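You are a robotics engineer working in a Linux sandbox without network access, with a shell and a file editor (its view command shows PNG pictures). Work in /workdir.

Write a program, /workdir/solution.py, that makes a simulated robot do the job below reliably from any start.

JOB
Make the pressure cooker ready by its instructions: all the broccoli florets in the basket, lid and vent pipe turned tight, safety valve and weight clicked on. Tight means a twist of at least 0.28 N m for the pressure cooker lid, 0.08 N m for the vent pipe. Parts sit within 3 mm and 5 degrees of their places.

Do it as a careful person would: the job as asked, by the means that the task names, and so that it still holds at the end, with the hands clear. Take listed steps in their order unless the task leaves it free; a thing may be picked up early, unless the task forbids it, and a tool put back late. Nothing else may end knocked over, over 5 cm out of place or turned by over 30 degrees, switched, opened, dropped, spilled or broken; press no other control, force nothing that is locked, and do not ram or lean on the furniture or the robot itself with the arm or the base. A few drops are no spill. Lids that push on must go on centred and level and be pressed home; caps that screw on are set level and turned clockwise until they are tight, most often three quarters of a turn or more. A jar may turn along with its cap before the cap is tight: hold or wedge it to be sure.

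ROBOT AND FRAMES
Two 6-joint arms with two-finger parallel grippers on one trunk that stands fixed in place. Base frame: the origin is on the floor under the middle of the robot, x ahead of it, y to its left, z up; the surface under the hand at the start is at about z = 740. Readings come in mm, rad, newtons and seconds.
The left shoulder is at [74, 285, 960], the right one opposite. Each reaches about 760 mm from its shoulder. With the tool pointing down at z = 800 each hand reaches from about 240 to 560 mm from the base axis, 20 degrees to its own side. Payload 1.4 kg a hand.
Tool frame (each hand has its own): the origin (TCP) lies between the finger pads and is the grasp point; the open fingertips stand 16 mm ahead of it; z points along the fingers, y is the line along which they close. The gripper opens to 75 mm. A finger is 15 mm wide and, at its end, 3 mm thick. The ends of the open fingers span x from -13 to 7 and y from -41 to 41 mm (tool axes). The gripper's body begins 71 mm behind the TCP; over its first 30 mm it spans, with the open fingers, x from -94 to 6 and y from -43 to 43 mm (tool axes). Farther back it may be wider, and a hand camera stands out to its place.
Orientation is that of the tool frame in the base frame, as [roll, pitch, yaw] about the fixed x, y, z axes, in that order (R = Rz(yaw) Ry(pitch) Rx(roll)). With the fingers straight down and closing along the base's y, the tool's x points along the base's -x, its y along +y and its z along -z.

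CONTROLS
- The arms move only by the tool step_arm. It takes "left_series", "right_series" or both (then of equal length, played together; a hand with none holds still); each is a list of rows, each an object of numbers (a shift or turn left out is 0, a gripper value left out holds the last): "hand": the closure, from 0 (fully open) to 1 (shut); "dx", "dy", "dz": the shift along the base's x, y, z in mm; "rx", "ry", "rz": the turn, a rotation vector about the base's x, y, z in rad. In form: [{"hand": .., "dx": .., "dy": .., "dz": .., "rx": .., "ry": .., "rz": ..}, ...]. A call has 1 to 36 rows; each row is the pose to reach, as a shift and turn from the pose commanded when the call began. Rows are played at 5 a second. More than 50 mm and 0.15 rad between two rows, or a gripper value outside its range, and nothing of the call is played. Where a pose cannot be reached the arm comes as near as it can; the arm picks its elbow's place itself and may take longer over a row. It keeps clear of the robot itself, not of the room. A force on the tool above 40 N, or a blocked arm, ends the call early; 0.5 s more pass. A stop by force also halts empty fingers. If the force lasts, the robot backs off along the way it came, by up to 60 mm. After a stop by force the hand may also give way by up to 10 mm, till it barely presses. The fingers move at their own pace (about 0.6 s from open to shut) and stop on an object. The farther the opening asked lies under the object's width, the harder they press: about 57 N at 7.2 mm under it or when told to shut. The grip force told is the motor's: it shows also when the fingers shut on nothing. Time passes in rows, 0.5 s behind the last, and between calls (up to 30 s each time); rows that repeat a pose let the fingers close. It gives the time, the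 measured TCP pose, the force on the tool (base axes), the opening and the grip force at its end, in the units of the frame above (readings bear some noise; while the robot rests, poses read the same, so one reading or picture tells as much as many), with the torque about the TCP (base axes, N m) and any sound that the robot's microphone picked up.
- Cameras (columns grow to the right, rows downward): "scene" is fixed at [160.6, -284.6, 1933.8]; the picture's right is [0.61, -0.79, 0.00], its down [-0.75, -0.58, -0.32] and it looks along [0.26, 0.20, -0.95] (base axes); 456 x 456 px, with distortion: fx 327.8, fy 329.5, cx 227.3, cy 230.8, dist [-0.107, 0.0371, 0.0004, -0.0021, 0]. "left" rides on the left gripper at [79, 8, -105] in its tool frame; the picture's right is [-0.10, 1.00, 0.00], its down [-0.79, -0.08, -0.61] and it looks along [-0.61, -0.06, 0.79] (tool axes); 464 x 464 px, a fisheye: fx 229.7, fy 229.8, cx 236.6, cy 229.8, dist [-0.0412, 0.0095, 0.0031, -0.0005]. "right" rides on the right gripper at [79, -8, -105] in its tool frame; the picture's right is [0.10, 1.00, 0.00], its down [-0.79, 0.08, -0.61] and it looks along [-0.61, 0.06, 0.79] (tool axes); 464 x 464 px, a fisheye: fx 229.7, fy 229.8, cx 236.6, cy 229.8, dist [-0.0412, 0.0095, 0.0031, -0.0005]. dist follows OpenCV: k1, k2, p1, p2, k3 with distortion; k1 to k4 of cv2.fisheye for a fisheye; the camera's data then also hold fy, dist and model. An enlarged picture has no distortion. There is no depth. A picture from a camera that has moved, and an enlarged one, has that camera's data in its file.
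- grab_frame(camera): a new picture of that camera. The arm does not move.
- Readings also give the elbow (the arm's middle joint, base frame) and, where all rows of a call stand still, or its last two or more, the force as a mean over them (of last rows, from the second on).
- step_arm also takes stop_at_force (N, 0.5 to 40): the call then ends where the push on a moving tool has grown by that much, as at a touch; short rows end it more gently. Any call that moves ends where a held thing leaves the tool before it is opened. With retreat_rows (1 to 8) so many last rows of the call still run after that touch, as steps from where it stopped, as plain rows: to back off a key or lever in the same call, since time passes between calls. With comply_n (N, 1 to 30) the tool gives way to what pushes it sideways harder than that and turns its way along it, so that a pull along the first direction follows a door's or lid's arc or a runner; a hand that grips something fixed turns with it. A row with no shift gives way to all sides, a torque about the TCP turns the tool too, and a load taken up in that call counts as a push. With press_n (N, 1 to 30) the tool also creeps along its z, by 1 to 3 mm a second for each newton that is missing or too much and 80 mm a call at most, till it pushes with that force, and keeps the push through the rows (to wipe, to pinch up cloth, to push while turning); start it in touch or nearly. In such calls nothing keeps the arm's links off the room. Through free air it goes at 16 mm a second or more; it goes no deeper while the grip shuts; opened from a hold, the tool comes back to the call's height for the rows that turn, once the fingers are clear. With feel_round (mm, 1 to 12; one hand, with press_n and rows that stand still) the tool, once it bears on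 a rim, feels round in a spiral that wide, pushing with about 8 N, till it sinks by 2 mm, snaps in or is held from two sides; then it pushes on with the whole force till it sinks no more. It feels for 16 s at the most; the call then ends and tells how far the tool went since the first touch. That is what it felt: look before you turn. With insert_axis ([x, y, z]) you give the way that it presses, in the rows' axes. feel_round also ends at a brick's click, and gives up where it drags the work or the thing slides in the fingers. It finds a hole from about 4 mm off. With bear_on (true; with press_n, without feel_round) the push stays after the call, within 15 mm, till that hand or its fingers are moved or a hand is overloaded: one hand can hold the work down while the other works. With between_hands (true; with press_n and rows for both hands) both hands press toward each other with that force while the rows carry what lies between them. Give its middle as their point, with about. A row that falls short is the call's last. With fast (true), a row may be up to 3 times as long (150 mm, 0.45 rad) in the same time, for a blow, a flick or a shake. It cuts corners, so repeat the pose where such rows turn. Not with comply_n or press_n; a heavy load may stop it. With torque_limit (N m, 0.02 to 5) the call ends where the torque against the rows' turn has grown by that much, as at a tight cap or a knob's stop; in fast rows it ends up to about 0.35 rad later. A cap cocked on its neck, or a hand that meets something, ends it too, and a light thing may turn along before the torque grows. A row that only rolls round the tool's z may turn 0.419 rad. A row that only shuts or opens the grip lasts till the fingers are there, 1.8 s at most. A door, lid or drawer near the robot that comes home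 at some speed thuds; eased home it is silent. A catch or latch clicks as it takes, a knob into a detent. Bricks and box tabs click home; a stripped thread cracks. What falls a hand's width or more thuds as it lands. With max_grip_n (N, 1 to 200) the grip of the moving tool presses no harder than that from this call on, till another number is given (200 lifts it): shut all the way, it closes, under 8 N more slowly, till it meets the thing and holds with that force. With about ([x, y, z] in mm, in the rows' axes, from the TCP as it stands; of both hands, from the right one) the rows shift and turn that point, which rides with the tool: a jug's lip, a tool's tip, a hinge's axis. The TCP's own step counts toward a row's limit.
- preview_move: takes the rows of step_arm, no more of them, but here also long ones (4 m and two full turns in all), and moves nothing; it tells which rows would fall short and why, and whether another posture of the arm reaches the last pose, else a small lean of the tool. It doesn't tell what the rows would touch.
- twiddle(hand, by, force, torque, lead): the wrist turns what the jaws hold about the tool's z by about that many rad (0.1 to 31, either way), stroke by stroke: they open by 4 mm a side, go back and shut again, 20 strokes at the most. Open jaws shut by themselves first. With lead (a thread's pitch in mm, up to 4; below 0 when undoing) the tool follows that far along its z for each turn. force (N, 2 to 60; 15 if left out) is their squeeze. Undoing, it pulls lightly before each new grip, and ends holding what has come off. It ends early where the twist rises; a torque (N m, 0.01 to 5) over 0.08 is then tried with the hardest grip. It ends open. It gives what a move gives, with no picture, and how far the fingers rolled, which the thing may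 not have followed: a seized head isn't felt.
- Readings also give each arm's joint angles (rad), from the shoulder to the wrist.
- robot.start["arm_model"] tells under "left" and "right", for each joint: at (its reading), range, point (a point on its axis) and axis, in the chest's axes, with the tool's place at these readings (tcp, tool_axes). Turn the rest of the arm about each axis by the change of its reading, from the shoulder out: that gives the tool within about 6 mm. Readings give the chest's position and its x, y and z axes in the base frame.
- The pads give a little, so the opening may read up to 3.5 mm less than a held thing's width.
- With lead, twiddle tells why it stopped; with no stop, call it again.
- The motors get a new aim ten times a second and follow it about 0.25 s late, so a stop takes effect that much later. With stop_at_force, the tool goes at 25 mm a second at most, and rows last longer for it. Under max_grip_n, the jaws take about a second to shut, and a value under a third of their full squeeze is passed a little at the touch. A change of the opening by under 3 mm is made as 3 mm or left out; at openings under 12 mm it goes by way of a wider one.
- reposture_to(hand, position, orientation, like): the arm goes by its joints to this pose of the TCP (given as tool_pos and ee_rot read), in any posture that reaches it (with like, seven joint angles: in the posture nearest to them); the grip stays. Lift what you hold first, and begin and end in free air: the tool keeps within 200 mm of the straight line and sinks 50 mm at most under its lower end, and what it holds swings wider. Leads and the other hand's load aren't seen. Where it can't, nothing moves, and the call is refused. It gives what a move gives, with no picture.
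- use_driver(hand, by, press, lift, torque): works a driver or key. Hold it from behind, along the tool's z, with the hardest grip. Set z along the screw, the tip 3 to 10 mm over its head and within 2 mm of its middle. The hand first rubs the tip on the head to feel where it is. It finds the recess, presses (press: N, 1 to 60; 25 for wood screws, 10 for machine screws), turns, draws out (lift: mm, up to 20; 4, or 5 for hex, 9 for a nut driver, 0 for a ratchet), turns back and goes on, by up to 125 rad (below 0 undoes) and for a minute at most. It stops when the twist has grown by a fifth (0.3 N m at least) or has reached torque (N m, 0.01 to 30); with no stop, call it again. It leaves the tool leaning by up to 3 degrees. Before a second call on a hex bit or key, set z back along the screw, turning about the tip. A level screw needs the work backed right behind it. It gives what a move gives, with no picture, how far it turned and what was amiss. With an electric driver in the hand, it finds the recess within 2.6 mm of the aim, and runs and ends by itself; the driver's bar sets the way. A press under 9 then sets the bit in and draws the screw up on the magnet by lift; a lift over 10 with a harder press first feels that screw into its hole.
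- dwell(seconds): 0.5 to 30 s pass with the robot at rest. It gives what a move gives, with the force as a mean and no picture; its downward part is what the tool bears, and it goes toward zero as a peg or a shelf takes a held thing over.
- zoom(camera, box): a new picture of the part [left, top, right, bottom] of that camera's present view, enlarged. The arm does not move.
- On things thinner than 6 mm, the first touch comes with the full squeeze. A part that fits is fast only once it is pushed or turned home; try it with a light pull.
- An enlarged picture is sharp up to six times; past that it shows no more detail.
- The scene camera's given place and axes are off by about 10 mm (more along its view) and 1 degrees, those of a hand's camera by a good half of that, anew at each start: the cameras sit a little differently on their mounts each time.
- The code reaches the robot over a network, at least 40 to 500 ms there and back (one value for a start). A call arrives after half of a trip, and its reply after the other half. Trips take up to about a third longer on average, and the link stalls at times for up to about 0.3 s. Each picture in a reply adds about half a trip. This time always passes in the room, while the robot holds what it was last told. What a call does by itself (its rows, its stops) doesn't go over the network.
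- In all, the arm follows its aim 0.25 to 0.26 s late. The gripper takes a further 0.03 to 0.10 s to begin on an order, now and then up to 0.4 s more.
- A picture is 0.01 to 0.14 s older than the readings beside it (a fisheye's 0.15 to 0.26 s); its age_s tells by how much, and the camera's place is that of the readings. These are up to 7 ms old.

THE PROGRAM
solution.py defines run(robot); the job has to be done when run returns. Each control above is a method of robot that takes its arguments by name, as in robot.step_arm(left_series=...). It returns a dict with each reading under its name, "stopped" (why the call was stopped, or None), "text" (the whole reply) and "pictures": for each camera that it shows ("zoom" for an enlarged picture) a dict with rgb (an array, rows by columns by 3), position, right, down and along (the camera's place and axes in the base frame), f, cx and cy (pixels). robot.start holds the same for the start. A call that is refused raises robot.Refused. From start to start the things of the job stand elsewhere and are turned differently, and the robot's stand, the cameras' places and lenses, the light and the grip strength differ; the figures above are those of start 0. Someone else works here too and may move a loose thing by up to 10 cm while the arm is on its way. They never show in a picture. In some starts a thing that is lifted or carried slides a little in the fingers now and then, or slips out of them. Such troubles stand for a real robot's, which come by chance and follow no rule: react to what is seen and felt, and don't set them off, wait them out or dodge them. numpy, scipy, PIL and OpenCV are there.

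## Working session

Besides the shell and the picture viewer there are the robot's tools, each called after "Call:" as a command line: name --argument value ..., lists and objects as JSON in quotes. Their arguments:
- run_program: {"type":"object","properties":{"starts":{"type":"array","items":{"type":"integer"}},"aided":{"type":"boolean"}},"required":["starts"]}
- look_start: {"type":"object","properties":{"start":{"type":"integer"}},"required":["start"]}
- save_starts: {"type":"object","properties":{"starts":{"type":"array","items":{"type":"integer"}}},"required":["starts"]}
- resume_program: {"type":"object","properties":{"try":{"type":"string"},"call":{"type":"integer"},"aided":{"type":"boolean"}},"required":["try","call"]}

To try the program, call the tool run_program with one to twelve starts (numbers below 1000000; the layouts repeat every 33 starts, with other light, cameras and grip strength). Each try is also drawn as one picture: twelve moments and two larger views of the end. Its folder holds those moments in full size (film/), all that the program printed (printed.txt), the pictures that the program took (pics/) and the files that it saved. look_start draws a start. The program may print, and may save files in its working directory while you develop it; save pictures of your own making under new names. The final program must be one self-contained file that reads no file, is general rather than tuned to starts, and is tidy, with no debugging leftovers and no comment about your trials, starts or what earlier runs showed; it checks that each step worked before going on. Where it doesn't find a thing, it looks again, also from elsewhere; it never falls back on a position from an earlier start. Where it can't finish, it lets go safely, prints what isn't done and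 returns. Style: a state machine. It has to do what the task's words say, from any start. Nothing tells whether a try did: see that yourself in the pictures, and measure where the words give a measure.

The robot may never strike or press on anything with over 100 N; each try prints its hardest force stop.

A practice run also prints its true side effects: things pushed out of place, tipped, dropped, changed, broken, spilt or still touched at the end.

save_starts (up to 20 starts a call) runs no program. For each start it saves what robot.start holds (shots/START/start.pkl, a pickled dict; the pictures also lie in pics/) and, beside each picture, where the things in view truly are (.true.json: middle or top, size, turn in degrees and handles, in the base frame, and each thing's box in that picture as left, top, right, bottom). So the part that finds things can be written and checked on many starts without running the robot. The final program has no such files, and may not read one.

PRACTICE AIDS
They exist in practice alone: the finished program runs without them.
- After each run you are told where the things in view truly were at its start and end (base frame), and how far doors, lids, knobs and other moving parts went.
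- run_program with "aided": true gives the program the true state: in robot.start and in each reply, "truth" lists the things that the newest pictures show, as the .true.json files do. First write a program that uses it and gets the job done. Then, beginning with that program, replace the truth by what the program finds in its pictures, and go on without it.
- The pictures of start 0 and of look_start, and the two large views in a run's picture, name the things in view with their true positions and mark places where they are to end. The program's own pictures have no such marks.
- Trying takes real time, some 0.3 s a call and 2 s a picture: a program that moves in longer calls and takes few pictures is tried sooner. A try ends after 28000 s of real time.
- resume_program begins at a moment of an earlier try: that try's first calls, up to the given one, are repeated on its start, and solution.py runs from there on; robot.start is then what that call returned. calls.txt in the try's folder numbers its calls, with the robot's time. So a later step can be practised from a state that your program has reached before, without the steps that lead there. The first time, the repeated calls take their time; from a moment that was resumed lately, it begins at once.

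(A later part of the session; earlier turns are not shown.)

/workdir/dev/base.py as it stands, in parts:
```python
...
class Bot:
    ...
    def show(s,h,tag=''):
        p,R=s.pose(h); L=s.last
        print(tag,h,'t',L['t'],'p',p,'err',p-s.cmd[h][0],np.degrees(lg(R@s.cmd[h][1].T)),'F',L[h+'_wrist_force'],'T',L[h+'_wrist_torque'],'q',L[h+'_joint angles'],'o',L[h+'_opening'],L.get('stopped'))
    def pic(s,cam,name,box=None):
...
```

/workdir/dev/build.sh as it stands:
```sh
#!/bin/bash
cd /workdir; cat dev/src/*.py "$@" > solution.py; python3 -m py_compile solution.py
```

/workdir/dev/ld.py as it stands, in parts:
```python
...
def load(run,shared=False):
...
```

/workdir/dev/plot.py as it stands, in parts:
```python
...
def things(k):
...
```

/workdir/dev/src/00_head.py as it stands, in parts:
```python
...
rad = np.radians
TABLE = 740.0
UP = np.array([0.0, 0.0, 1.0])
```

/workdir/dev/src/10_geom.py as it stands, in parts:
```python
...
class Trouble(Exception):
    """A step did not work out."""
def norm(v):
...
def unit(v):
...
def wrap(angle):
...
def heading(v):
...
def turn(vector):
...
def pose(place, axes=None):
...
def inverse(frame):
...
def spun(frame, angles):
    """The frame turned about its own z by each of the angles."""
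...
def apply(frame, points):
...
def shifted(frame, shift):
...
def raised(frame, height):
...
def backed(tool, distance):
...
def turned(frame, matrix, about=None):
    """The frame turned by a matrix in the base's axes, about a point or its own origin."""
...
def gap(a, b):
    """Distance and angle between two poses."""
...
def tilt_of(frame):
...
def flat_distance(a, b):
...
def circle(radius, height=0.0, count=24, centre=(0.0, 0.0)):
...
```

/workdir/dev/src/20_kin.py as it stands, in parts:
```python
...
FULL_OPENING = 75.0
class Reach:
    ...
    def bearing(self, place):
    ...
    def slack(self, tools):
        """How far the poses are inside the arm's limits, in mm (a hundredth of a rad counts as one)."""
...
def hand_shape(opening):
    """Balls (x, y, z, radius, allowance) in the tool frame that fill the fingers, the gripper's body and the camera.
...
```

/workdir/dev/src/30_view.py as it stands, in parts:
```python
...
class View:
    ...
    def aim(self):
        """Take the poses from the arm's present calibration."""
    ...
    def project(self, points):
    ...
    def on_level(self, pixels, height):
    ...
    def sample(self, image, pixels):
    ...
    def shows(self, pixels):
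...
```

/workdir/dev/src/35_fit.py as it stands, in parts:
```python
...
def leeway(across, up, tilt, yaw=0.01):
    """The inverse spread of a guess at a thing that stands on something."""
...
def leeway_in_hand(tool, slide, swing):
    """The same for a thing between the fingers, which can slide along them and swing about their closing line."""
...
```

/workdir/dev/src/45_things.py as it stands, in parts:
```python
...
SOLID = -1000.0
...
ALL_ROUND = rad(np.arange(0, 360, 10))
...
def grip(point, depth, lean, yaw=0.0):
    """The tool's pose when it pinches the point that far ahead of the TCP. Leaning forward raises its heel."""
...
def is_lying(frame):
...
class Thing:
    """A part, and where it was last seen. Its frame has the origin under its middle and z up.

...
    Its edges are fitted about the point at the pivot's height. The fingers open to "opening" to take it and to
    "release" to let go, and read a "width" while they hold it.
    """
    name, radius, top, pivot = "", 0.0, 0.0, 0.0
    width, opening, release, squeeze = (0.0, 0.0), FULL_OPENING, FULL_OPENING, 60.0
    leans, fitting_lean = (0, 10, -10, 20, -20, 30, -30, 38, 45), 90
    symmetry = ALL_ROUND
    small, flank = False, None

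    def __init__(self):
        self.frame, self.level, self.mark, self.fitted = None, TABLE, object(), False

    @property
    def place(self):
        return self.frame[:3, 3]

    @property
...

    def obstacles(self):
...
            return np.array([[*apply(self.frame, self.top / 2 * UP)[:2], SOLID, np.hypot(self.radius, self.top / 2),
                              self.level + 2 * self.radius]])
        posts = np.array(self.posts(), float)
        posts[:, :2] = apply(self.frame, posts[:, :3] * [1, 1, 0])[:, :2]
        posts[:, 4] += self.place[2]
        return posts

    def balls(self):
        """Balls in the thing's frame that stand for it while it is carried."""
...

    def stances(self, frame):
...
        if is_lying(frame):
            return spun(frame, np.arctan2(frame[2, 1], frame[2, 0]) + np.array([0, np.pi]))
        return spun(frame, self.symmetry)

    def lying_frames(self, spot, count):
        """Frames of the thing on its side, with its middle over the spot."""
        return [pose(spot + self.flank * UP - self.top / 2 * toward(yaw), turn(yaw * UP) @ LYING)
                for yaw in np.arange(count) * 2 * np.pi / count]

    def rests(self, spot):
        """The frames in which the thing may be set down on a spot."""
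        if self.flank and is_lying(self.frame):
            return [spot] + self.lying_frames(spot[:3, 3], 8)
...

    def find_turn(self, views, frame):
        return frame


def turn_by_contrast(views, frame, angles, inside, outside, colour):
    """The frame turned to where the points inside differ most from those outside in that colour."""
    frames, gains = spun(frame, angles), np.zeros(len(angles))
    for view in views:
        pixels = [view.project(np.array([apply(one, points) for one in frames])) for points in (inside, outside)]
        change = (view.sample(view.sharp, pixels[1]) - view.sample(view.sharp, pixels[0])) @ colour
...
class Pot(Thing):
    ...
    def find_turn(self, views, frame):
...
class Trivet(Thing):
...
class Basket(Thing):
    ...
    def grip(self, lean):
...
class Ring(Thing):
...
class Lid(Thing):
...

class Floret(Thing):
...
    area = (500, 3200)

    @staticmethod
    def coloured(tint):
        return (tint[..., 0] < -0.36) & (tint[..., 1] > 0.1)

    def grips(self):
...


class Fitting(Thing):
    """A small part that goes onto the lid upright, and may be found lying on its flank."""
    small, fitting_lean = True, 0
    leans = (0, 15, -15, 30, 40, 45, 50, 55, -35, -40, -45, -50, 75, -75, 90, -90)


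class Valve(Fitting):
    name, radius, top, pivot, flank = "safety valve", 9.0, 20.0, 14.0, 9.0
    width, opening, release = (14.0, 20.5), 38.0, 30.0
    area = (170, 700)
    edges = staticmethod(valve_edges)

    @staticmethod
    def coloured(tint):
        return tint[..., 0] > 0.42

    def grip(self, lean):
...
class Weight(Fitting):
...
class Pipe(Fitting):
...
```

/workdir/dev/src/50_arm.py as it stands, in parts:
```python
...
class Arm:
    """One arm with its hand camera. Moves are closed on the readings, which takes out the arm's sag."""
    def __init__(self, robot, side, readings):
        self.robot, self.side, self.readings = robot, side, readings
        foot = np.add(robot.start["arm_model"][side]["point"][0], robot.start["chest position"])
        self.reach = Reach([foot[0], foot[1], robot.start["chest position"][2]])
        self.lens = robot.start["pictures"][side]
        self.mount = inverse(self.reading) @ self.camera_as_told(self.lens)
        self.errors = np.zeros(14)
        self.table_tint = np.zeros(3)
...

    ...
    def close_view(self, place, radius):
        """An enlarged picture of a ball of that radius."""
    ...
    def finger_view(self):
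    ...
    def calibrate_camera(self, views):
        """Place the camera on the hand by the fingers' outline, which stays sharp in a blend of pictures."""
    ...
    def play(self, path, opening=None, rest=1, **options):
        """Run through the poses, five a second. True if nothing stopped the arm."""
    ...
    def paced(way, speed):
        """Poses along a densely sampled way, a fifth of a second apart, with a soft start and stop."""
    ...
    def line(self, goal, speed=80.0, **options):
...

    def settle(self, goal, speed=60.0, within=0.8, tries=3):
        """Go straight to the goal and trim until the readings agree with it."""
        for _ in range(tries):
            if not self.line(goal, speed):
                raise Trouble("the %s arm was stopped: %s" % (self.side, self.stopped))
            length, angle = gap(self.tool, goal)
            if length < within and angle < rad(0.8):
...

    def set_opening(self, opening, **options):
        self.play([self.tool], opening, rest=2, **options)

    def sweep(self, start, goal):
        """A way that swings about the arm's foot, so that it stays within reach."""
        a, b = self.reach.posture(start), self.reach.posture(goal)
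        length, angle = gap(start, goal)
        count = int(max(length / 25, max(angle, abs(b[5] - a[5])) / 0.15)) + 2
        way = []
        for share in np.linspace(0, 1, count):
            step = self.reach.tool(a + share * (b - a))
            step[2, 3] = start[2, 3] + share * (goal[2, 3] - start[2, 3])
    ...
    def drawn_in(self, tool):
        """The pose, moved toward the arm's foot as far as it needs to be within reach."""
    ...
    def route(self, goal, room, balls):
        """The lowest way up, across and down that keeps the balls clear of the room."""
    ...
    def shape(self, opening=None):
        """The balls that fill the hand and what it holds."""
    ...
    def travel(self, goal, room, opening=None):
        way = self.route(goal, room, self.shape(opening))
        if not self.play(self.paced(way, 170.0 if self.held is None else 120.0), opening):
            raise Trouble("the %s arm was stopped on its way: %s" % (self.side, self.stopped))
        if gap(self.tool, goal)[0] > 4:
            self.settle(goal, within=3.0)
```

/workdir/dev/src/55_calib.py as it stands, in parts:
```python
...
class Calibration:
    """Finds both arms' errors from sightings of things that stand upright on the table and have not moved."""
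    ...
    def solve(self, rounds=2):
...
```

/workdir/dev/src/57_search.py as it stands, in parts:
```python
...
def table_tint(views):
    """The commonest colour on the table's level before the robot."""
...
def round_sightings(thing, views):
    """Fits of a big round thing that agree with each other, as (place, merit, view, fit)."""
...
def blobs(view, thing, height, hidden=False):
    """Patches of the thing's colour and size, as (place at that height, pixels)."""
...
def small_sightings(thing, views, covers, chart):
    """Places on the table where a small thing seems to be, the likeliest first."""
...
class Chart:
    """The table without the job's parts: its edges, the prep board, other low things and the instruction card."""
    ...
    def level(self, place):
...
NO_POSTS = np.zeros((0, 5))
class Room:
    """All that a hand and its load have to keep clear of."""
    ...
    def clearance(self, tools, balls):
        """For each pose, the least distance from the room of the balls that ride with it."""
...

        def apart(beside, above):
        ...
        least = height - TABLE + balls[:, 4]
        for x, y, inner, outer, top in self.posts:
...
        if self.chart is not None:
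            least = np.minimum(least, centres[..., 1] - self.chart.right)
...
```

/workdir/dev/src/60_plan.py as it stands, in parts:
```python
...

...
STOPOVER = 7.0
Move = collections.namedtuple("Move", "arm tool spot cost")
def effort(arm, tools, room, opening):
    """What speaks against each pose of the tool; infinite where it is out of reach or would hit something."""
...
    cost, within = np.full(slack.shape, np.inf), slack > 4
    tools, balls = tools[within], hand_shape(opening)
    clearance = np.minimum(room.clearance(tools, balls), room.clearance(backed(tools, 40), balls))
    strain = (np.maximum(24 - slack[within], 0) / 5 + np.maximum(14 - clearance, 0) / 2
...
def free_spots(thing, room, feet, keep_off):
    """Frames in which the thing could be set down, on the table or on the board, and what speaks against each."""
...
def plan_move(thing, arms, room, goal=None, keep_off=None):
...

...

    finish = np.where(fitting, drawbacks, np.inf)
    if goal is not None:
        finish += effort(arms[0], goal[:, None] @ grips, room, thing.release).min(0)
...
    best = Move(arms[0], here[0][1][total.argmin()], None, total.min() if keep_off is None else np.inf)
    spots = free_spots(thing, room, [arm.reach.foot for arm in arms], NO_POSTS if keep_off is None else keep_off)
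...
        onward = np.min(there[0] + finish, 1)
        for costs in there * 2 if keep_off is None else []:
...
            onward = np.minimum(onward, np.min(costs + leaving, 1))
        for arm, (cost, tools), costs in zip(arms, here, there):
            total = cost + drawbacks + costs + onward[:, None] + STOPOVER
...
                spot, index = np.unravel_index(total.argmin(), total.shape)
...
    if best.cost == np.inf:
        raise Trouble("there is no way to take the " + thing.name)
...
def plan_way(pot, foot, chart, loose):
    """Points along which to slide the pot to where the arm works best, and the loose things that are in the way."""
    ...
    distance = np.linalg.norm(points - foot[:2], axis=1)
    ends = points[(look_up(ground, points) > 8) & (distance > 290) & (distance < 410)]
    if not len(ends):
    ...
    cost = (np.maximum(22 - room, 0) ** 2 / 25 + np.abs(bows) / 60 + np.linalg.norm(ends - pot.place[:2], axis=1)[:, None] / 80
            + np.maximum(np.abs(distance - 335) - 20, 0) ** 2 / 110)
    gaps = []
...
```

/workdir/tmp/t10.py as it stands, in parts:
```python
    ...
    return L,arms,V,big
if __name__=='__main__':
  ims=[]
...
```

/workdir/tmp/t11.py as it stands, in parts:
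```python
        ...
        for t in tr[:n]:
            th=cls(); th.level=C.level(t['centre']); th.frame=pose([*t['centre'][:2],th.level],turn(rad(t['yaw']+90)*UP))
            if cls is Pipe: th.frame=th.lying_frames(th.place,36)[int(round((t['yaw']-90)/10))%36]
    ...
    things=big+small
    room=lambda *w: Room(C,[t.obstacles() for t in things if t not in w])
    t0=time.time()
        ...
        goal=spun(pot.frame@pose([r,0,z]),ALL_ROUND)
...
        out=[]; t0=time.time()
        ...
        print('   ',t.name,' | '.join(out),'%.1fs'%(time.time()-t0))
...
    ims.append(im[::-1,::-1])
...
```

```bash
cd /workdir/dev && python3 - <<'E'
def sub(f,a,b,cnt=1):
    s=open(f).read(); assert a in s,(f,a); open(f,'w').write(s.replace(a,b,cnt))
f='src/60_plan.py'
sub(f,'''HOVER = 60.0
''','''HOVER, NEAR = 60.0, 24.0
''')
sub(f,"slack = np.min([arm.slack(tools), arm.slack(backed(tools, HOVER)) + 6, arm.slack(raised(tools, 25)) + 6], 0)",
"slack = np.min([arm.slack(tools), arm.slack(backed(tools, NEAR)) + 4, arm.slack(raised(tools, NEAR)) + 4], 0)")
sub(f,"room.clearance(backed(tools, HOVER / 2), balls))","room.clearance(backed(tools, 40), balls))")
s=open(f).read()
i=s.index('    def rate(arm, frame, level):'); j=s.index('    if best.cost == np.inf:')
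s=s[:i]+'''    def rate(arm, frames):
        """For each frame and grip, the effort in the best stance and the tool's pose in it."""
        stances = [thing.stances(frame) for frame in frames]
        tools = np.concatenate(stances)[:, None] @ grips
        cuts = np.cumsum([len(some) for some in stances])[:-1]
        costs = np.split(effort(arm, tools, room, thing.opening), cuts)
        return np.array([cost.min(0) for cost in costs]), tools[costs[0].argmin(0), np.arange(len(grips))]

    finish = np.where(fitting, drawbacks, np.inf)
    if goal is not None:
        finish += effort(arms[0], goal[:, None] @ grips, room, thing.release).min(0)
    here = [rate(arm, [thing.frame]) for arm in arms]
    total = here[0][0][0] + finish
    best = Move(arms[0], here[0][1][total.argmin()], None, total.min() if keep_off is None else np.inf)
    spots = free_spots(thing, room, [arm.reach.foot for arm in arms], NO_POSTS if keep_off is None else keep_off)
    if spots and best.cost > finish.min() + STOPOVER + 3:
        frames, levels, against = zip(*[(frame, spot[2, 3], cost) for spot, cost in spots for frame in thing.rests(spot)])
        there = [rate(arm, frames)[0] + np.array(against)[:, None] for arm in arms]
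        onward = np.min(there[0] + finish, 1)
        for costs in there * 2 if keep_off is None else []:
            leaving = np.min(costs + onward[:, None], 0) + drawbacks + STOPOVER
            onward = np.minimum(onward, np.min(costs + leaving, 1))
        for arm, (cost, tools), costs in zip(arms, here, there):
            total = cost + drawbacks + costs + onward[:, None] + STOPOVER
            if total.min() < best.cost:
                spot, index = np.unravel_index(total.argmin(), total.shape)
                best = Move(arm, tools[index], (frames[spot], levels[spot]), total.min())
'''+s[j:]
s=s.replace("(distance > 290) & (distance < 430)]","(distance > 290) & (distance < 410)]")
s=s.replace("np.maximum(np.abs(distance - 345) - 20, 0) ** 2 / 250)","np.maximum(np.abs(distance - 335) - 20, 0) ** 2 / 110)")
open(f,'w').write(s)
f='src/45_things.py'
s=open(f).read()
i=s.index('    def stances(self, frame):\n        """The frames that a thing in'); j=s.index('    def lying_frames')
s=s[:i]+'''    def stances(self, frame):
        """The frames that a thing in this frame might as well have."""
        if is_lying(frame):
            return spun(frame, np.arctan2(frame[2, 1], frame[2, 0]) + np.array([0, np.pi]))
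        return spun(frame, self.symmetry)

'''+s[j:]
s=s.replace('''        return [spot] if len(self.symmetry) > 3 else spun(spot, rad([0, 40, 80]))''','''        return spun(spot, np.arange(0, 2 * np.pi / len(self.symmetry) - 0.01, rad(40)))''')
i=s.index('class Floret'); j=s.index('class Fitting')
s=s[:i]+'''class Floret(Thing):
    """It lies on its side, with the origin under its head and x pointing away from its stem."""
    name, radius, top, pivot, small = "floret", 30.0, 41.0, 21.0, True
    width, opening, release, squeeze = (24.0, 58.0), 68.0, 58.0, 4.5
    symmetry = [0.0]
    area = (500, 3200)

    @staticmethod
    def coloured(tint):
        return (tint[..., 0] < -0.36) & (tint[..., 1] > 0.1)

    def grips(self):
        return [(grip([0, 0, 20], 4, lean, yaw), 8 * abs(np.sin(rad(yaw))) ** 1.5, True)
                for lean in (0, 12, -12, 25, 40) for yaw in (0, 20, -20, 40, -40, 180, 155, -155)]


'''+s[j:]
s=s.replace('''    def posts_at(self, frame, level):
        if self.flank and is_lying(frame):
            return np.array([[*apply(frame, self.top / 2 * UP)[:2], SOLID, np.hypot(self.radius, self.top / 2),
                              level + 2 * self.radius]])
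        posts = np.array(self.posts(), float)
        posts[:, :2] = apply(frame, posts[:, :3] * [1, 1, 0])[:, :2]
        posts[:, 4] += frame[2, 3]
        return posts
''','''    def obstacles(self):
        if is_lying(self.frame):
            return np.array([[*apply(self.frame, self.top / 2 * UP)[:2], SOLID, np.hypot(self.radius, self.top / 2),
                              self.level + 2 * self.radius]])
        posts = np.array(self.posts(), float)
        posts[:, :2] = apply(self.frame, posts[:, :3] * [1, 1, 0])[:, :2]
        posts[:, 4] += self.place[2]
        return posts
''')
s=s.replace('''    posts are upright tubes (x, y, inner and outer radius, top) that stand for it in planning; the hand may touch the
    first. Its edges''','''    posts are upright tubes (x, y, inner and outer radius, top) that stand for it in planning.
    Its edges''')
open(f,'w').write(s)
f='src/57_search.py'
sub(f,'''    def beside(self, posts):
        return Room(self.chart, [self.posts, posts])

''','')
sub(f,'''        for x, y, inner, outer, top in self.posts:
            out = np.hypot(centres[..., 0] - x, centres[..., 1] - y)
            least = np.minimum(least, apart(np.maximum(out - outer, inner - out), height - top) + balls[:, 4])
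''','''        for x, y, inner, outer, top in self.posts:
            close = np.hypot(tools[..., 0, 3] - x, tools[..., 1, 3] - y) < outer + 260
            out = np.hypot(centres[close, :, 0] - x, centres[close, :, 1] - y)
            distance = apart(np.maximum(out - outer, inner - out), height[close] - top)
            least[close] = np.minimum(least[close], distance + balls[:, 4])
''')
s=open('/workdir/tmp/t11.py').read()
s=s.replace('t.posts_at(t.frame,t.level)','t.obstacles()').replace("if t.name=='floret': goal=spun(pot.frame,ALL_ROUND)@pose([r,0,z])","if t.name=='floret': goal=spun(pot.frame,ALL_ROUND)@pose([-30,0,z])").replace("turn(rad(t['yaw']-90)*UP)","turn(rad(t['yaw']+90)*UP)").replace("t.frame=goal[0]","t.frame=shifted(goal[0],[0,0,-200*(t.name=='floret')])")
open('/workdir/tmp/t11.py','w').write(s)
E
cd /workdir && python3 tmp/t11.py | grep -v -E "trivet left|basket" | sed 's/np.False_/up/g; s/np.True_/lying/g; s/array//g; s/spot None//g'
```

```text
0 W [406. 234.] 352 ['trivet', 'safety valve'] 0.1s
   park safety valve left cost 7.0 lean 0 roll 3 spot (([418., 429., 740.]), up) 1.3s
    floret left cost 11.9 lean 0 roll 16  0.1s
    floret left cost 8.0 lean 0 roll -22  0.1s
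    floret left cost 4.6 lean 0 roll 72  0.1s
    ring right cost 19.6 lean 0 roll -1 spot (([508., -48., 740.]), up) | left cost 7.8 lean 0 roll 71  0.3s
    lid left cost 2.8 lean 20 roll -1  0.1s
    vent pipe right cost 26.2 lean 0 roll 10 spot (([348., -37., 756.]), lying) | right cost 16.1 lean 45 roll 3 spot (([337., -48., 748.]), up) | left cost 0.7 lean 0 roll 1  6.0s
    safety valve left cost 3.7 lean 0 roll 0  0.1s
    weight right cost 13.6 lean 0 roll 22 spot (([337., -48., 748.]), up) | left cost 3.4 lean 0 roll 1  2.3s
2 W [406. 390.] 358 ['trivet'] 0.0s
    floret left cost 21.2 lean 0 roll -25 spot (([508., 204., 740.]), up) | left cost 3.9 lean 0 roll 11  1.1s
    floret left cost 10.5 lean 0 roll 21  0.1s
    floret left cost 4.1 lean 0 roll 30  0.1s
    ring right cost 19.9 lean 0 roll 84 spot (([436., -75., 740.]), up) | left cost 7.5 lean 0 roll 45  0.3s
    lid there is no way to take the lid 0.2s
    vent pipe right cost 18.0 lean 45 roll 60 spot (([391., 132., 748.]), up) | left cost 0.8 lean 0 roll -3  2.5s
    safety valve left cost 3.7 lean 0 roll 2  0.1s
    weight right cost 13.8 lean 0 roll 3 spot (([364., -30., 740.]), up) | left cost 3.7 lean 0 roll -2  1.8s
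3 W [406. 384.] 356 ['trivet'] 0.0s
    floret left cost 13.3 lean 12 roll 13  0.1s
    floret left cost 6.7 lean 0 roll 24  0.1s
    floret left cost 4.1 lean 0 roll -25  0.1s
    ring right cost 19.7 lean 0 roll -27 spot (([373., -84., 740.]), up) | left cost 7.2 lean 0 roll -18  0.2s
    lid left cost 6.5 lean 45 roll 23  0.0s
    vent pipe right cost 17.2 lean 45 roll -9 spot (([337.,  87., 748.]), up) | left cost 0.8 lean 0 roll -2  2.7s
    safety valve left cost 6.5 lean 0 roll -95  0.1s
    weight right cost 13.7 lean 0 roll -0 spot (([319., -75., 740.]), up) | left cost 3.7 lean 0 roll -4  1.9s
4 W [370. 288.] 310 ['trivet'] 0.0s
    floret left cost 16.5 lean 0 roll -8 spot (([328., 501., 740.]), up) | left cost 3.8 lean 0 roll 3  1.2s
    floret left cost 12.4 lean 0 roll -89  0.1s
    floret left cost 4.1 lean 0 roll -27  0.1s
    ring right cost 20.3 lean 0 roll 51 spot (([517.,  24., 740.]), up) | left cost 7.5 lean 0 roll -49  0.3s
    lid left cost 7.6 lean 52 roll -3  0.0s
    vent pipe right cost 16.4 lean 45 roll -14 spot (([337.,  33., 748.]), up) | left cost 0.0 lean 0 roll 4  2.7s
    safety valve left cost 4.1 lean 0 roll 70  0.1s
    weight right cost 11.6 lean 0 roll -1 spot (([337.,  33., 748.]), up) | left cost 1.5 lean 0 roll 4  2.1s
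5 W [418. 288.] 358 ['lid', 'trivet'] 0.0s
   park lid left cost 7.8 lean 0 roll -66 spot (([427., 564., 740.]), up) 0.1s
    floret left cost 10.6 lean 0 roll 28  0.1s
    floret left cost 5.1 lean 0 roll 37  0.1s
    floret left cost 8.5 lean 0 roll 111  0.1s
    ring right cost 19.5 lean 0 roll 0 spot (([508., -21., 740.]), up) | left cost 7.6 lean 0 roll -56  0.3s
    lid left cost 0.0 lean 0 roll 4  0.1s
    vent pipe right cost 27.2 lean 0 roll 96 spot (([330.,  -1., 756.]), lying) | right cost 16.2 lean 45 roll -3 spot (([319., -12., 748.]), up) | left cost 0.8 lean 0 roll 0  5.9s
    safety valve left cost 3.8 lean 0 roll 3  0.1s
    weight right cost 13.9 lean 0 roll 4 spot (([328.,  33., 748.]), up) | left cost 3.8 lean 0 roll 4  2.3s
6 W [418. 348.] 361 ['trivet'] 0.0s
    floret left cost 10.6 lean 0 roll 30  0.1s
    floret left cost 13.1 lean 0 roll 58  0.1s
    floret left cost 4.3 lean 0 roll 46  0.1s
    ring right cost 13.9 lean 0 roll 26 spot (([418.,  51., 748.]), up) | left cost 4.0 lean 0 roll -4  0.2s
    lid left cost 11.0 lean 52 roll 0  0.2s
    vent pipe right cost 27.6 lean 0 roll -28 spot (([420.,  31., 756.]), lying) | left cost 16.4 lean 45 roll -8 spot (([409.,  87., 748.]), up) | left cost 0.9 lean 0 roll 1  4.5s
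    safety valve left cost 21.3 lean 35 roll -86 spot (([346., 510., 740.]), up) | left cost 3.9 lean 0 roll 3  1.9s
    weight right cost 14.3 lean 0 roll 4 spot (([346., -30., 740.]), up) | left cost 4.0 lean 0 roll -1  1.7s
10 W [424. 174.] 385 [] 0.1s
    floret left cost 20.5 lean 25 roll 31 spot (([364., 555., 740.]), up) | left cost 3.8 lean 0 roll 0  1.4s
    floret right cost 17.2 lean 0 roll 87 spot (([274., -75., 740.]), up) | left cost 4.0 lean 0 roll -18  1.4s
    floret left cost 4.3 lean 0 roll 46  0.1s
    ring right cost 23.5 lean 0 roll 0 spot (([ 310., -111.,  740.]), up) | left cost 7.1 lean 0 roll -11  0.2s
    lid left cost 0.7 lean 0 roll -70  0.1s
    vent pipe right cost 18.6 lean 45 roll 86 spot (([274.,  51., 748.]), up) | left cost 1.6 lean 0 roll -1  3.8s
    safety valve left cost 4.3 lean 0 roll -0  0.1s
    weight right cost 16.4 lean 0 roll -1 spot (([265., -75., 740.]), up) | left cost 6.3 lean 0 roll 1  2.7s
11 W [424. 300.] 364 ['trivet'] 0.0s
    floret left cost 10.5 lean 0 roll 22  0.1s
    floret left cost 10.6 lean 0 roll 30  0.1s
    floret left cost 7.3 lean 12 roll 39  0.1s
    ring right cost 20.8 lean 0 roll 89 spot (([445.,  15., 748.]), up) | left cost 4.3 lean 0 roll -32  0.2s
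    lid there is no way to take the lid 0.1s
    vent pipe right cost 27.8 lean 0 roll 21 spot (([447.,  22., 756.]), lying) | left cost 16.7 lean 45 roll -9 spot (([436.,  78., 748.]), up) | left cost 0.9 lean 0 roll 1  3.9s
    safety valve left cost 4.5 lean 0 roll -67  0.1s
    weight right cost 15.5 lean 0 roll -1 spot (([436.,  24., 748.]), up) | left cost 4.6 lean 0 roll -40  1.5s
```

```bash
cd /workdir/dev && cat > src/70_bench.py <<'E'


# ---------------------------------------------------------------- finding, taking and setting down

# Azimuth (degrees), radius, height, pitch and roll (degrees) of the postures from which the table is searched.
LOOKOUTS = {"left": [(-35, 300, 250, 8, 0), (-20, 330, 220, 3, 60), (-12, 320, 240, 28, 0), (22, 310, 240, 20, 0),
                     (18, 330, 220, 3, -65)],
            "right": [(40, 300, 250, 8, 0), (15, 330, 220, 3, -60), (18, 320, 240, 28, 0), (-4, 300, 240, 12, 0),
                      (5, 330, 220, 3, 60)]}


class Bench:
    """The two arms and what they know of the table."""

    def __init__(self, robot):
        readings = dict(robot.start)
        self.left, self.right = self.arms = [Arm(robot, side, readings) for side in ("left", "right")]
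        self.calibration, self.chart = Calibration(self.arms), None
        self.pot, self.lid, self.basket, self.trivet, self.ring = self.big = [Pot(), Lid(), Basket(), Trivet(), Ring()]
        self.pipe, self.valve, self.weight, self.florets = Pipe(), Valve(), Weight(), [Floret() for _ in range(3)]
        self.things = self.big + [self.pipe, self.valve, self.weight] + self.florets
        self.ring.level = TABLE + 15

    def room(self, *without):
        if self.chart is None:
            return Room(None, [[(520, 50, SOLID, 400, TABLE + 120)]])
        held = [arm.held for arm in self.arms]
        return Room(self.chart, [thing.obstacles() for thing in self.things
                                 if thing.frame is not None and thing not in without and thing not in held])

    def park(self, arm):
        """Draw the arm up and swing it out to its own side, as far as the wall allows."""
        azimuths = [45] if arm is self.left else [-5] if self.chart is None else [-45, -35, -25, -15, -5]
        tools = np.array([arm.reach.tool([rad(azimuth), 250, 220, 0.1, 0, 0]) for azimuth in azimuths])
        tool = tools[np.argmax(np.minimum(self.room().clearance(tools, hand_shape(FULL_OPENING)), 50))]
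        if gap(arm.tool, tool)[0] > 30:
            arm.travel(tool, self.room())

    def use(self, arm):
        self.park(self.right if arm is self.left else self.left)

    def look_about(self, arm, swing=0.0):
        """Go from lookout to lookout and give a picture at each."""
        self.use(arm)
        for azimuth, radius, height, pitch, roll in LOOKOUTS[arm.side]:
            posture = [rad(azimuth + swing), radius, height, rad(pitch), 0, rad(roll)]
            arm.travel(arm.reach.tool(posture), self.room(), FULL_OPENING)
            yield arm.view()

    def survey(self, swing):
        """Calibrate both hands, chart the table and find the things on it."""
        views = []
        for arm in self.arms:
            own, fingers = zip(*[(view, arm.finger_view()) for view in self.look_about(arm, swing)])
            if not arm.calibrate_camera(fingers):
                raise Trouble("the %s camera does not make out its fingers" % arm.side)
            for view in own:
                view.aim()
            arm.table_tint = table_tint(own)
            views += own
        self.calibration = Calibration(self.arms)
        for thing in self.big:
            sightings = round_sightings(thing, views)
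            if not sightings:
                raise Trouble("the %s is not to be seen" % thing.name)
            for _, _, view, found in sightings:
                self.calibration.add(view, found.frame, thing, thing.level)
        self.calibration.solve(4)
        for view in views:
            view.aim()
        for thing in self.big:
            thing.frame = thing.find_turn(views, pose([*self.calibration.marks[thing.mark], thing.level]))
            thing.fitted = True
        self.chart = Chart(views, self.big[:4], self.ring.place)
        for thing in self.things[len(self.big):]:
            self.pick_out(thing, views)

    def pick_out(self, thing, views):
        """Find roughly where a thing stands on the table. True if these pictures show it."""
        if thing.small:
            covers = [self.pot, self.lid, self.basket] + [self.ring] * (thing is self.weight)
            claimed = [other.place for other in self.things
                       if other is not thing and other.name == thing.name and other.frame is not None]
            places = [place for place in small_sightings(thing, views, covers, self.chart)
                      if all(flat_distance(place, other) > 30 for other in claimed)]
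            if not places:
                return False
            thing.level = self.chart.level(places[0])
            frame = pose([*places[0][:2], thing.level])
        else:
            sightings = round_sightings(thing, views)
            if not sightings:
                return False
            _, _, view, found = max(sightings, key=lambda one: one[1])
            frame = thing.find_turn([view], found.frame)
        thing.frame, thing.mark, thing.fitted = frame, object(), not thing.small
        return True

    def search(self, arm, thing):
        """Look for a thing that is not where it was: from here, from higher up, then from all the lookouts."""
        if self.pick_out(thing, [arm.view()]):
            return
        arm.travel(arm.drawn_in(raised(arm.tool, max(TABLE + 230 - arm.tool[2, 3], 0))), self.room(), FULL_OPENING)
        if self.pick_out(thing, [arm.view()]):
            return
        for swing in (0, 8):
            for other in sorted(self.arms, key=lambda one: one is not arm):
                if self.pick_out(thing, list(self.look_about(other, swing))):
                    return
        raise Trouble("the %s is nowhere to be seen" % thing.name)

    def sight(self, arm, thing, spread):
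        """Measure a thing at rest that is thought to be within that spread of its frame. True if it is there."""
        view = arm.close_view(thing.middle, thing.top / 2 + 12 + 1.5 * spread) if thing.small else arm.view()
        frame = thing.measure(view, spread)
        if frame is None:
            return False
        if flat_distance(frame[:3, 3], thing.place) > 20:
            thing.mark = object()
        if thing.bands and tilt_of(frame) < rad(4) and abs(frame[2, 3] - thing.level) < 10:
            local = inverse(view.camera) @ frame
            self.calibration.add(view, frame, thing, thing.level)
            self.calibration.solve(1)
            view.aim()
            frame = view.camera @ local
        thing.frame, thing.fitted = frame, True
        return True

    def inspect(self, thing):
        """Get a close look at a thing of which only the place is known."""
        for _ in range(4):
            if thing.frame is None:
                self.search(self.left, thing)
            if thing.fitted:
                return
            tools = pose(thing.middle) @ np.array([grip(np.zeros(3), 80, lean, yaw) for lean in (0, 20, 40)
                                                   for yaw in range(0, 360, 20)])
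            costs = np.array([effort(arm, tools, self.room(), FULL_OPENING) for arm in self.arms])
            side, index = np.unravel_index(costs.argmin(), costs.shape)
            if costs.min() == np.inf:
                raise Trouble("the %s is out of reach" % thing.name)
            self.use(self.arms[side])
            self.arms[side].travel(tools[index], self.room(), FULL_OPENING)
            if not self.sight(self.arms[side], thing, 22):
                self.search(self.arms[side], thing)
        if not thing.fitted:
            raise Trouble("the %s cannot be made out" % thing.name)

    def grasp(self, arm, thing, tool):
        """Steer the fingers to that pose on the thing and shut them. False if it turned out to be elsewhere."""
        own = inverse(thing.frame) @ tool
        self.use(arm)
        arm.travel(arm.drawn_in(backed(tool, HOVER)), self.room(), thing.opening)
        for back, spread in ((NEAR, 15), (0, 6)):
            if not self.sight(arm, thing, spread):
                arm.line(arm.drawn_in(raised(arm.tool, 50)))
                self.search(arm, thing)
                return False
            length, angle = gap(thing.frame @ own, tool)
            if length > 1.2 * spread or angle > rad(15):
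                arm.line(arm.drawn_in(raised(arm.tool, back)))
                return False
            tool = thing.frame @ own
            arm.settle(backed(tool, back), 50.0)
        arm.shut(thing.squeeze)
        thing.mark = object()
        if not thing.width[0] < arm.opening < thing.width[1]:
            self.let_go(arm, thing.opening)
            raise Trouble("the fingers missed the " + thing.name)
        arm.held, arm.hold = thing, inverse(own)
        return True

    def take(self, arm, thing, tool):
        if not self.grasp(arm, thing, tool):
            return False
        arm.steer(arm.drawn_in(raised(arm.tool, 30)), 50.0)
        self.check_hold(arm)
        return True

    def check_hold(self, arm, view=None):
        """See that the thing is still in the hand, and how it sits there."""
        thing = arm.held
        thing.frame = arm.tool @ arm.hold
        if arm.opening < thing.width[0]:
            raise Trouble("the %s slipped out of the fingers" % thing.name)
        if thing.edges:
            view = view or (arm.close_view(thing.middle, thing.top / 2 + 16) if thing.small else arm.view())
            found = fit(view, thing.edges, thing.frame, leeway_in_hand(arm.tool, 3, 0.06), 6, thing.pivot)
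            if found.score > thing.least_score:
                thing.frame, arm.hold = found.frame, inverse(arm.tool) @ found.frame

    def easiest(self, arm, frames):
        """Of the frames that the held thing might get, the one that suits the arm best."""
        cost = effort(arm, frames @ inverse(arm.hold), self.room(), arm.held.release)
        return frames[np.argmin(np.where(cost < np.inf, cost, 1000 - arm.slack(frames @ inverse(arm.hold))))]

    def let_go(self, arm, opening, rise=45.0):
        if arm.held:
            arm.held.frame, arm.held = arm.tool @ arm.hold, None
        arm.set_opening(opening, max_grip_n=200)
        arm.line(arm.drawn_in(raised(arm.tool, rise)), 60.0)

    def set_down(self, arm, frame, level):
        thing = arm.held
        frame = self.easiest(arm, spun(frame, [0, np.pi] if is_lying(frame) else thing.symmetry))
        arm.travel(arm.drawn_in(raised(frame, 25) @ inverse(arm.hold)), self.room())
        self.check_hold(arm)
        arm.settle(raised(frame, 10) @ inverse(arm.hold), 50.0)
        arm.steer(raised(frame, -1) @ inverse(arm.hold), 20.0)
        self.let_go(arm, thing.release)
        thing.frame, thing.level = frame, level

    def fetch(self, thing, goal=None, keep_off=None):
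        """Get a thing into the left hand with a grip that suits the goal, or else just off the ground to keep off."""
        for _ in range(10):
            self.inspect(thing)
            move = plan_move(thing, self.arms, self.room(thing), goal, keep_off)
            if self.take(move.arm, thing, move.tool):
                if move.spot:
                    self.set_down(move.arm, *move.spot)
                if not move.spot or keep_off is not None:
                    return
        raise Trouble("the %s could not be got hold of" % thing.name)
E
cat > src/80_job.py <<'E'


# ---------------------------------------------------------------- the job's states

TRIVET_SEAT, BASKET_SEAT, RING_SEAT = 5.0, 30.0, 110.0


class Job(Bench):
    """Each state does a step, checks it and names the state that comes next."""

    def __init__(self, robot):
        super().__init__(robot)
        self.tries = collections.Counter()
        self.way = None

    def look_around(self):
        self.survey(8 * self.tries["look_around"])
        return "clear_way"

    def loose(self):
        return [thing for thing in self.things[1:] if thing.frame is not None]

    def clear_way(self):
        self.way, in_the_way = plan_way(self.pot, self.left.reach.foot, self.chart, self.loose())
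        keep_off = np.array([[*point, SOLID, 100, 0] for point in self.way] + [[*self.way[-1], SOLID, 145, 0]])
        for thing in in_the_way:
            self.fetch(thing, keep_off=keep_off)
        return "slide_pot"

    def slide_pot(self):
        arm, pot = self.left, self.pot
        for _ in range(6):
            if flat_distance(pot.place, self.way[-1]) < 7:
                return "put_trivet"
            way = self.way[min(np.argmin(np.linalg.norm(self.way - pot.place[:2], axis=1)) + 1, len(self.way) - 1):]
            swing = wrap(2 * (arm.reach.bearing(way[-1]) - heading(pot.frame[:, 0]))) / 2
            frames = np.array([pot.frame] + [shifted(turned(pot.frame, turn(share * swing * UP)), [*(point - pot.place[:2]), 0])
                                             for point, share in zip(way, np.linspace(0, 1, len(way) + 1)[1:])])
            grips, drawbacks, _ = (np.array(part) for part in zip(*pot.grips()))
            grips = (spun(np.eye(4), ALL_ROUND)[:, None] @ grips).reshape(-1, 4, 4)
            tools = frames[:, None] @ grips
            costs = effort(arm, tools, self.room(pot), pot.opening)
            reached = np.sum(np.cumsum(costs, 0) < np.inf, 0)
            pulling = np.mean(np.sum(unit(np.diff(frames[:, :2, 3], axis=0))[:, None]
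                                     * unit(tools[1:, :, :2, 3] - frames[1:, None, :2, 3]), 2), 0)
            total = (costs[0] + np.mean(np.where(costs < np.inf, costs, 25), 0) + np.tile(drawbacks, len(ALL_ROUND))
                     - 4 * pulling + np.where(reached > 1, 0, np.inf))
            best = total.argmin()
            if total[best] == np.inf:
                raise Trouble("the pot is out of reach")
            if self.grasp(arm, pot, tools[0, best]):
                for last in (reached[best] // 2, reached[best] - 1, reached[best] - 1):
                    first = min(np.argmin(np.linalg.norm(frames[:, :3, 3] - pot.place, axis=1)) + 1, last)
                    path = [arm.tool] + list(frames[first:last + 1] @ inverse(arm.hold))
                    arm.follow(path, 60.0)
                    pot.frame = arm.tool @ arm.hold
                    frame = pot.measure(arm.view(), 15)
                    print("drag", pot.place, frame[:3, 3], arm.force)
                self.let_go(arm, pot.release, 60)
                self.sight(arm, pot, 15)
        raise Trouble("the pot does not come to its place")

    def put_trivet(self):
        return "stop"


def run(robot):
    job, state = Job(robot), "look_around"
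    while state != "stop":
        state = getattr(job, state)()
E
python3 - <<'E'
def sub(f,a,b,cnt=1):
    s=open(f).read(); assert a in s,(f,a); open(f,'w').write(s.replace(a,b,cnt))
f='src/50_arm.py'
sub(f,'''    def settle(self, goal, speed=60.0, within=0.8, tries=3):
        """Go straight to the goal and trim until the readings agree with it."""
        for _ in range(tries):
            if not self.line(goal, speed):
                raise Trouble("the %s arm was stopped: %s" % (self.side, self.stopped))
''','''    def follow(self, way, speed, opening=None):
        if not self.play(self.paced(way, speed), opening):
            raise Trouble("the %s arm was stopped: %s" % (self.side, self.stopped))

    def steer(self, goal, speed):
        self.follow([self.tool, goal], speed)

    def settle(self, goal, speed=60.0, within=0.8, tries=3):
        """Go straight to the goal and trim until the readings agree with it."""
        for _ in range(tries):
            self.steer(goal, speed)
''')
sub(f,'''        way = self.route(goal, room, self.shape(opening))
        if not self.play(self.paced(way, 170.0 if self.held is None else 120.0), opening):
            raise Trouble("the %s arm was stopped on its way: %s" % (self.side, self.stopped))
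''','''        self.follow(self.route(goal, room, self.shape(opening)), 170.0 if self.held is None else 120.0, opening)
''')
sub(f,'''        self.play([self.tool], opening, rest=2, **options)
''','''        self.play([self.tool], opening, rest=2, **options)

    def shut(self, squeeze):
        """Close the fingers with that force, until they come no further."""
        for _ in range(4):
            before = self.opening
            self.set_opening(0.0, max_grip_n=squeeze)
            if self.readings[self.side + "_gripper_force"] > 0.6 * min(squeeze, 40) or before - self.opening < 0.5:
                break
''')
f='src/45_things.py'
sub(f,'''    small, flank = False, None
''','''    small, flank, bands, edges, least_score, tilting = False, None, None, None, 0.4, 0.02
''')
sub(f,'''    def find_turn(self, views, frame):
        return frame
''','''    def find_turn(self, views, frame):
        return frame

    def measure(self, view, spread):
        """The thing's frame by that picture, if it is within about that spread of where it was."""
        found = fit(view, self.edges, self.frame, leeway(spread, 3 + spread / 4, self.tilting), spread, self.pivot)
        if found.score > self.least_score and found.seen > 0.3:
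            return self.find_turn([view], found.frame)
''')
sub(f,'''    def grips(self):
        return [(grip([0, 0, 20], 4''','''    def measure(self, view, spread):
        patches = blobs(view, self, self.level + self.pivot)
        place, pixels = min(patches, key=lambda one: flat_distance(one[0], self.place), default=(None, None))
        if place is not None and flat_distance(place, self.place) < 2 * spread + 10:
            light = view.sample(view.sharp, pixels)[:, 1]
            stem = light > np.mean(np.percentile(light, [30, 95]))
            points = view.on_level(pixels, self.level + self.pivot)
            head = points[~stem].mean(0)
            return pose([*head[:2], self.level], turn(heading(head - points[stem].mean(0)) * UP))

    def grips(self):
        return [(grip([0, 0, 20], 4''')
sub(f,'''    leans = (0, 15, -15, 30, 40, 45, 50, 55, -35, -40, -45, -50, 75, -75, 90, -90)
''','''    leans = (0, 15, -15, 30, 40, 45, 50, 55, -35, -40, -45, -50, 75, -75, 90, -90)

    def measure(self, view, spread):
        guesses = [self.frame]
        if not self.fitted:
            patches = [place for place, _ in blobs(view, self, self.level + self.flank)]
            spot = np.r_[min(patches, key=lambda one: flat_distance(one, self.place), default=self.place)[:2], self.level]
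            guesses, spread = [pose(spot), pose(spot, turn(rad(30) * UP))] + self.lying_frames(spot, 12), 7
        fits = [fit(view, self.edges, guess, leeway(spread, 3 + spread / 4, 0.025, 0.2), spread, self.pivot) for guess in guesses]
        found = max(fits, key=lambda one: one.score)
        if found.score > self.least_score and found.seen > 0.3:
            return found.frame
''')
E
cat > dbg.py <<'E'


# ---- development only
import io, os, pickle, time
np.set_printoptions(precision=1, suppress=True, linewidth=200)
LOG, TAG, TRUTH, CALLS = [], [''], {}, [0]
VERBOSE = 1
_call, _fit, _view = Arm.call, fit, Arm.view
def _logged_call(self, control, **arguments):
    reply = _call(self, control, **arguments)
    CALLS[0] += 1
    if reply.get('stopped'): print('   !! stopped', self.side, reply['stopped'])
    if 'sound' in reply.get('text', '') or 'heard' in reply.get('text', ''): print('   ~~', [l for l in reply['text'].split('\n') if 'sound' in l or 'heard' in l])
    if 'pictures' in reply and len(reply['pictures']):
        p = dict(list(reply['pictures'].values())[0])
        p['rgb'] = cv2.imencode('.png', p['rgb'])[1]
        LOG.append(dict(tag=TAG[0], side=self.side, pic=p, tool=self.reading, mount=self.mount.copy(), errors=self.errors.copy(), opening=self.opening, t=reply.get('t'),
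                        q=self.readings.get(self.side + '_joint angles'), truth=reply.get('truth'), fits=[], call=CALLS[0], tint=self.table_tint))
    return reply
Arm.call = _logged_call
def _logged_view(self, box=None):
    view = _view(self, box); view.index = len(LOG) - 1
    return view
Arm.view = _logged_view
def true_near(view, frame, name):
    ts = [t for t in LOG[view.index]['truth'] or [] if name.split()[-1] == t['name'].split()[-1]]
    return min(ts, key=lambda t: norm(np.array(t['centre']) - frame[:3, 3]), default=None)
def fit(view, model, guess, information, search=0.0, height=0.0):
    f = _fit(view, model, guess, information, search, height)
    if TAG[0] != 'look_around' and hasattr(view, 'index') and view.index < len(LOG):
        rows = model(apply(inverse(f.frame), view.eye)); u = view.project(apply(f.frame, rows[:, :3]))
        name = getattr(model, '__name__', '?').replace('_edges', '')
        LOG[view.index]['fits'].append(dict(name=name, pixels=u[view.shows(u)], score=f.score, frame=f.frame, guess=guess))
        if VERBOSE and (f.score > .35 or len(LOG[view.index]['fits']) < 3):
            t = true_near(view, f.frame, name)
            extra = ''
            if t:
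                c = apply(f.frame, [0, 0, t['size'][2] / 2]); extra = 'true %s y%.0f t%.0f err %s' % (t['centre'], t['yaw'], t['tilt'], c - t['centre'])
            print('   #%d %s s%.2f v%.2f at %s tilt %s d %s %s' % (view.index, name, f.score, f.seen, f.place, np.degrees(f.frame[:2, 2]), f.place - guess[:3, 3], extra))
    return f
def save_log():
    pickle.dump(LOG, open('log.pkl', 'wb'))
class _P(pickle.Pickler):
    def persistent_id(self, o):
        if o is self.robot: return 'robot'
        if isinstance(o, type) and globals().get(o.__name__) is o and o.__module__ == __name__: return o.__name__
class _U(pickle.Unpickler):
    def persistent_load(self, k): return self.robot if k == 'robot' else globals()[k]
def dump(robot, job, state):
    with open('state_%03d_%s.pkl' % (CALLS[0], state), 'wb') as f:
        p = _P(f); p.robot = robot; p.dump((job, state, CALLS[0]))
def resume(robot, path):
    u = _U(open(path, 'rb')); u.robot = robot
    job, state, CALLS[0] = u.load()
    return job, state
def _wrap_state(name):
    method = getattr(Job, name)
    def state(self):
        TAG[0] = name; dump(self.left.robot, self, name)
        print('==', name, 'call', CALLS[0], 'cpu %.0f' % time.process_time())
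        if name == STOP_AT[0]: raise SystemExit
        return method(self)
    setattr(Job, name, state)
STOP_AT = [None]
for _n in [n for n, v in list(vars(Job).items()) if callable(v) and v.__code__.co_argcount == 1 and any(('"%s"' % n) in l for l in open('/workdir/dev/src/80_job.py'))]: _wrap_state(_n)
_plan_move = plan_move
def plan_move(thing, *a, **k):
    m = _plan_move(thing, *a, **k)
    print('   plan %s: %s cost %.1f lean %.0f roll %.0f spot %s' % (thing.name, m.arm.side, m.cost, np.degrees(np.arccos(-m.tool[2, 2])), np.degrees(m.arm.reach.posture(m.tool)[5]), m.spot and (m.spot[0][:3, 3], 'lying' * int(is_lying(m.spot[0])))))
    return m
_shut = Arm.shut
def _logged_shut(self, squeeze):
    a = self.tool; _shut(self, squeeze)
    print('   shut %.1f force %.1f moved %s F %s' % (self.opening, self.readings[self.side + '_gripper_force'], self.tool[:3, 3] - a[:3, 3], self.force))
Arm.shut = _logged_shut
_run = run
RESUME = [None]
def run(robot):
    try:
        if RESUME[0]:
            job, state = resume(robot, RESUME[0])
            if 'carry_out' in globals(): carry_out(job, state)
            else:
                while state != 'stop': state = getattr(job, state)()
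        else: _run(robot)
    except SystemExit: pass
    except Exception:
        import traceback; print(traceback.format_exc()[-1500:])
    finally: save_log()
E
cat > see.py <<'E'
import sys,pickle,glob,cv2,numpy as np
run=sorted(glob.glob('/workdir/runs/%s*'%sys.argv[1]))[-1]; L=pickle.load(open(run+'/log.pkl','rb')); ims=[]
a=sys.argv[2:]; raw='-r' in a; big='-b' in a; a=[x for x in a if x[0]!='-' or x[1].isdigit()]
idx=[]
for x in a: idx+=list(range(*map(int,x.split(':')))) if ':' in x else [int(x)]
S=2 if big else 1
for i in idx:
    e=L[i]; im=cv2.imdecode(e['pic']['rgb'],1); im=cv2.resize(im,None,fx=S,fy=S,interpolation=cv2.INTER_CUBIC); im=(255*(im/255.)**.7).astype(np.uint8)
    best={}
    for f in e['fits']:
        if f['name'] not in best or f['score']>best[f['name']]['score']: best[f['name']]=f
    for f,c in zip([] if raw else best.values(),[(0,255,0),(255,0,255),(0,255,255),(255,255,0)]):
        for p in f['pixels']: cv2.circle(im,tuple(int(round(k)) for k in (p+.5)*S-.5),S-1,c,-1)
    cv2.putText(im,'%d %s'%(i,' '.join('%s %.2f'%(f['name'],f['score']) for f in best.values())),(4,14),0,.45,(255,255,0),1); ims.append(im)
c=min(len(ims),2 if big else 3 if len(ims) in(3,5,6,9) else 4)
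while len(ims)%c: ims.append(0*ims[0])
cv2.imwrite('/workdir/tmp/a.png',np.vstack([np.hstack(ims[i:i+c]) for i in range(0,len(ims),c)])[...,::-1])
E
cat > mk.sh <<'E'
#!/bin/bash
# mk.sh [stop_state|-] [resume pickle] : development build
cd /workdir; { [ -n "$1" ] && [ "$1" != - ] && echo "STOP_AT[0]='$1'"; [ -n "$2" ] && echo "RESUME[0]='$(realpath $2)'"; true; } > tmp/opt.py
dev/build.sh dev/dbg.py tmp/opt.py $3
E
chmod +x mk.sh; ./mk.sh && echo ok
```

```text
ok
```

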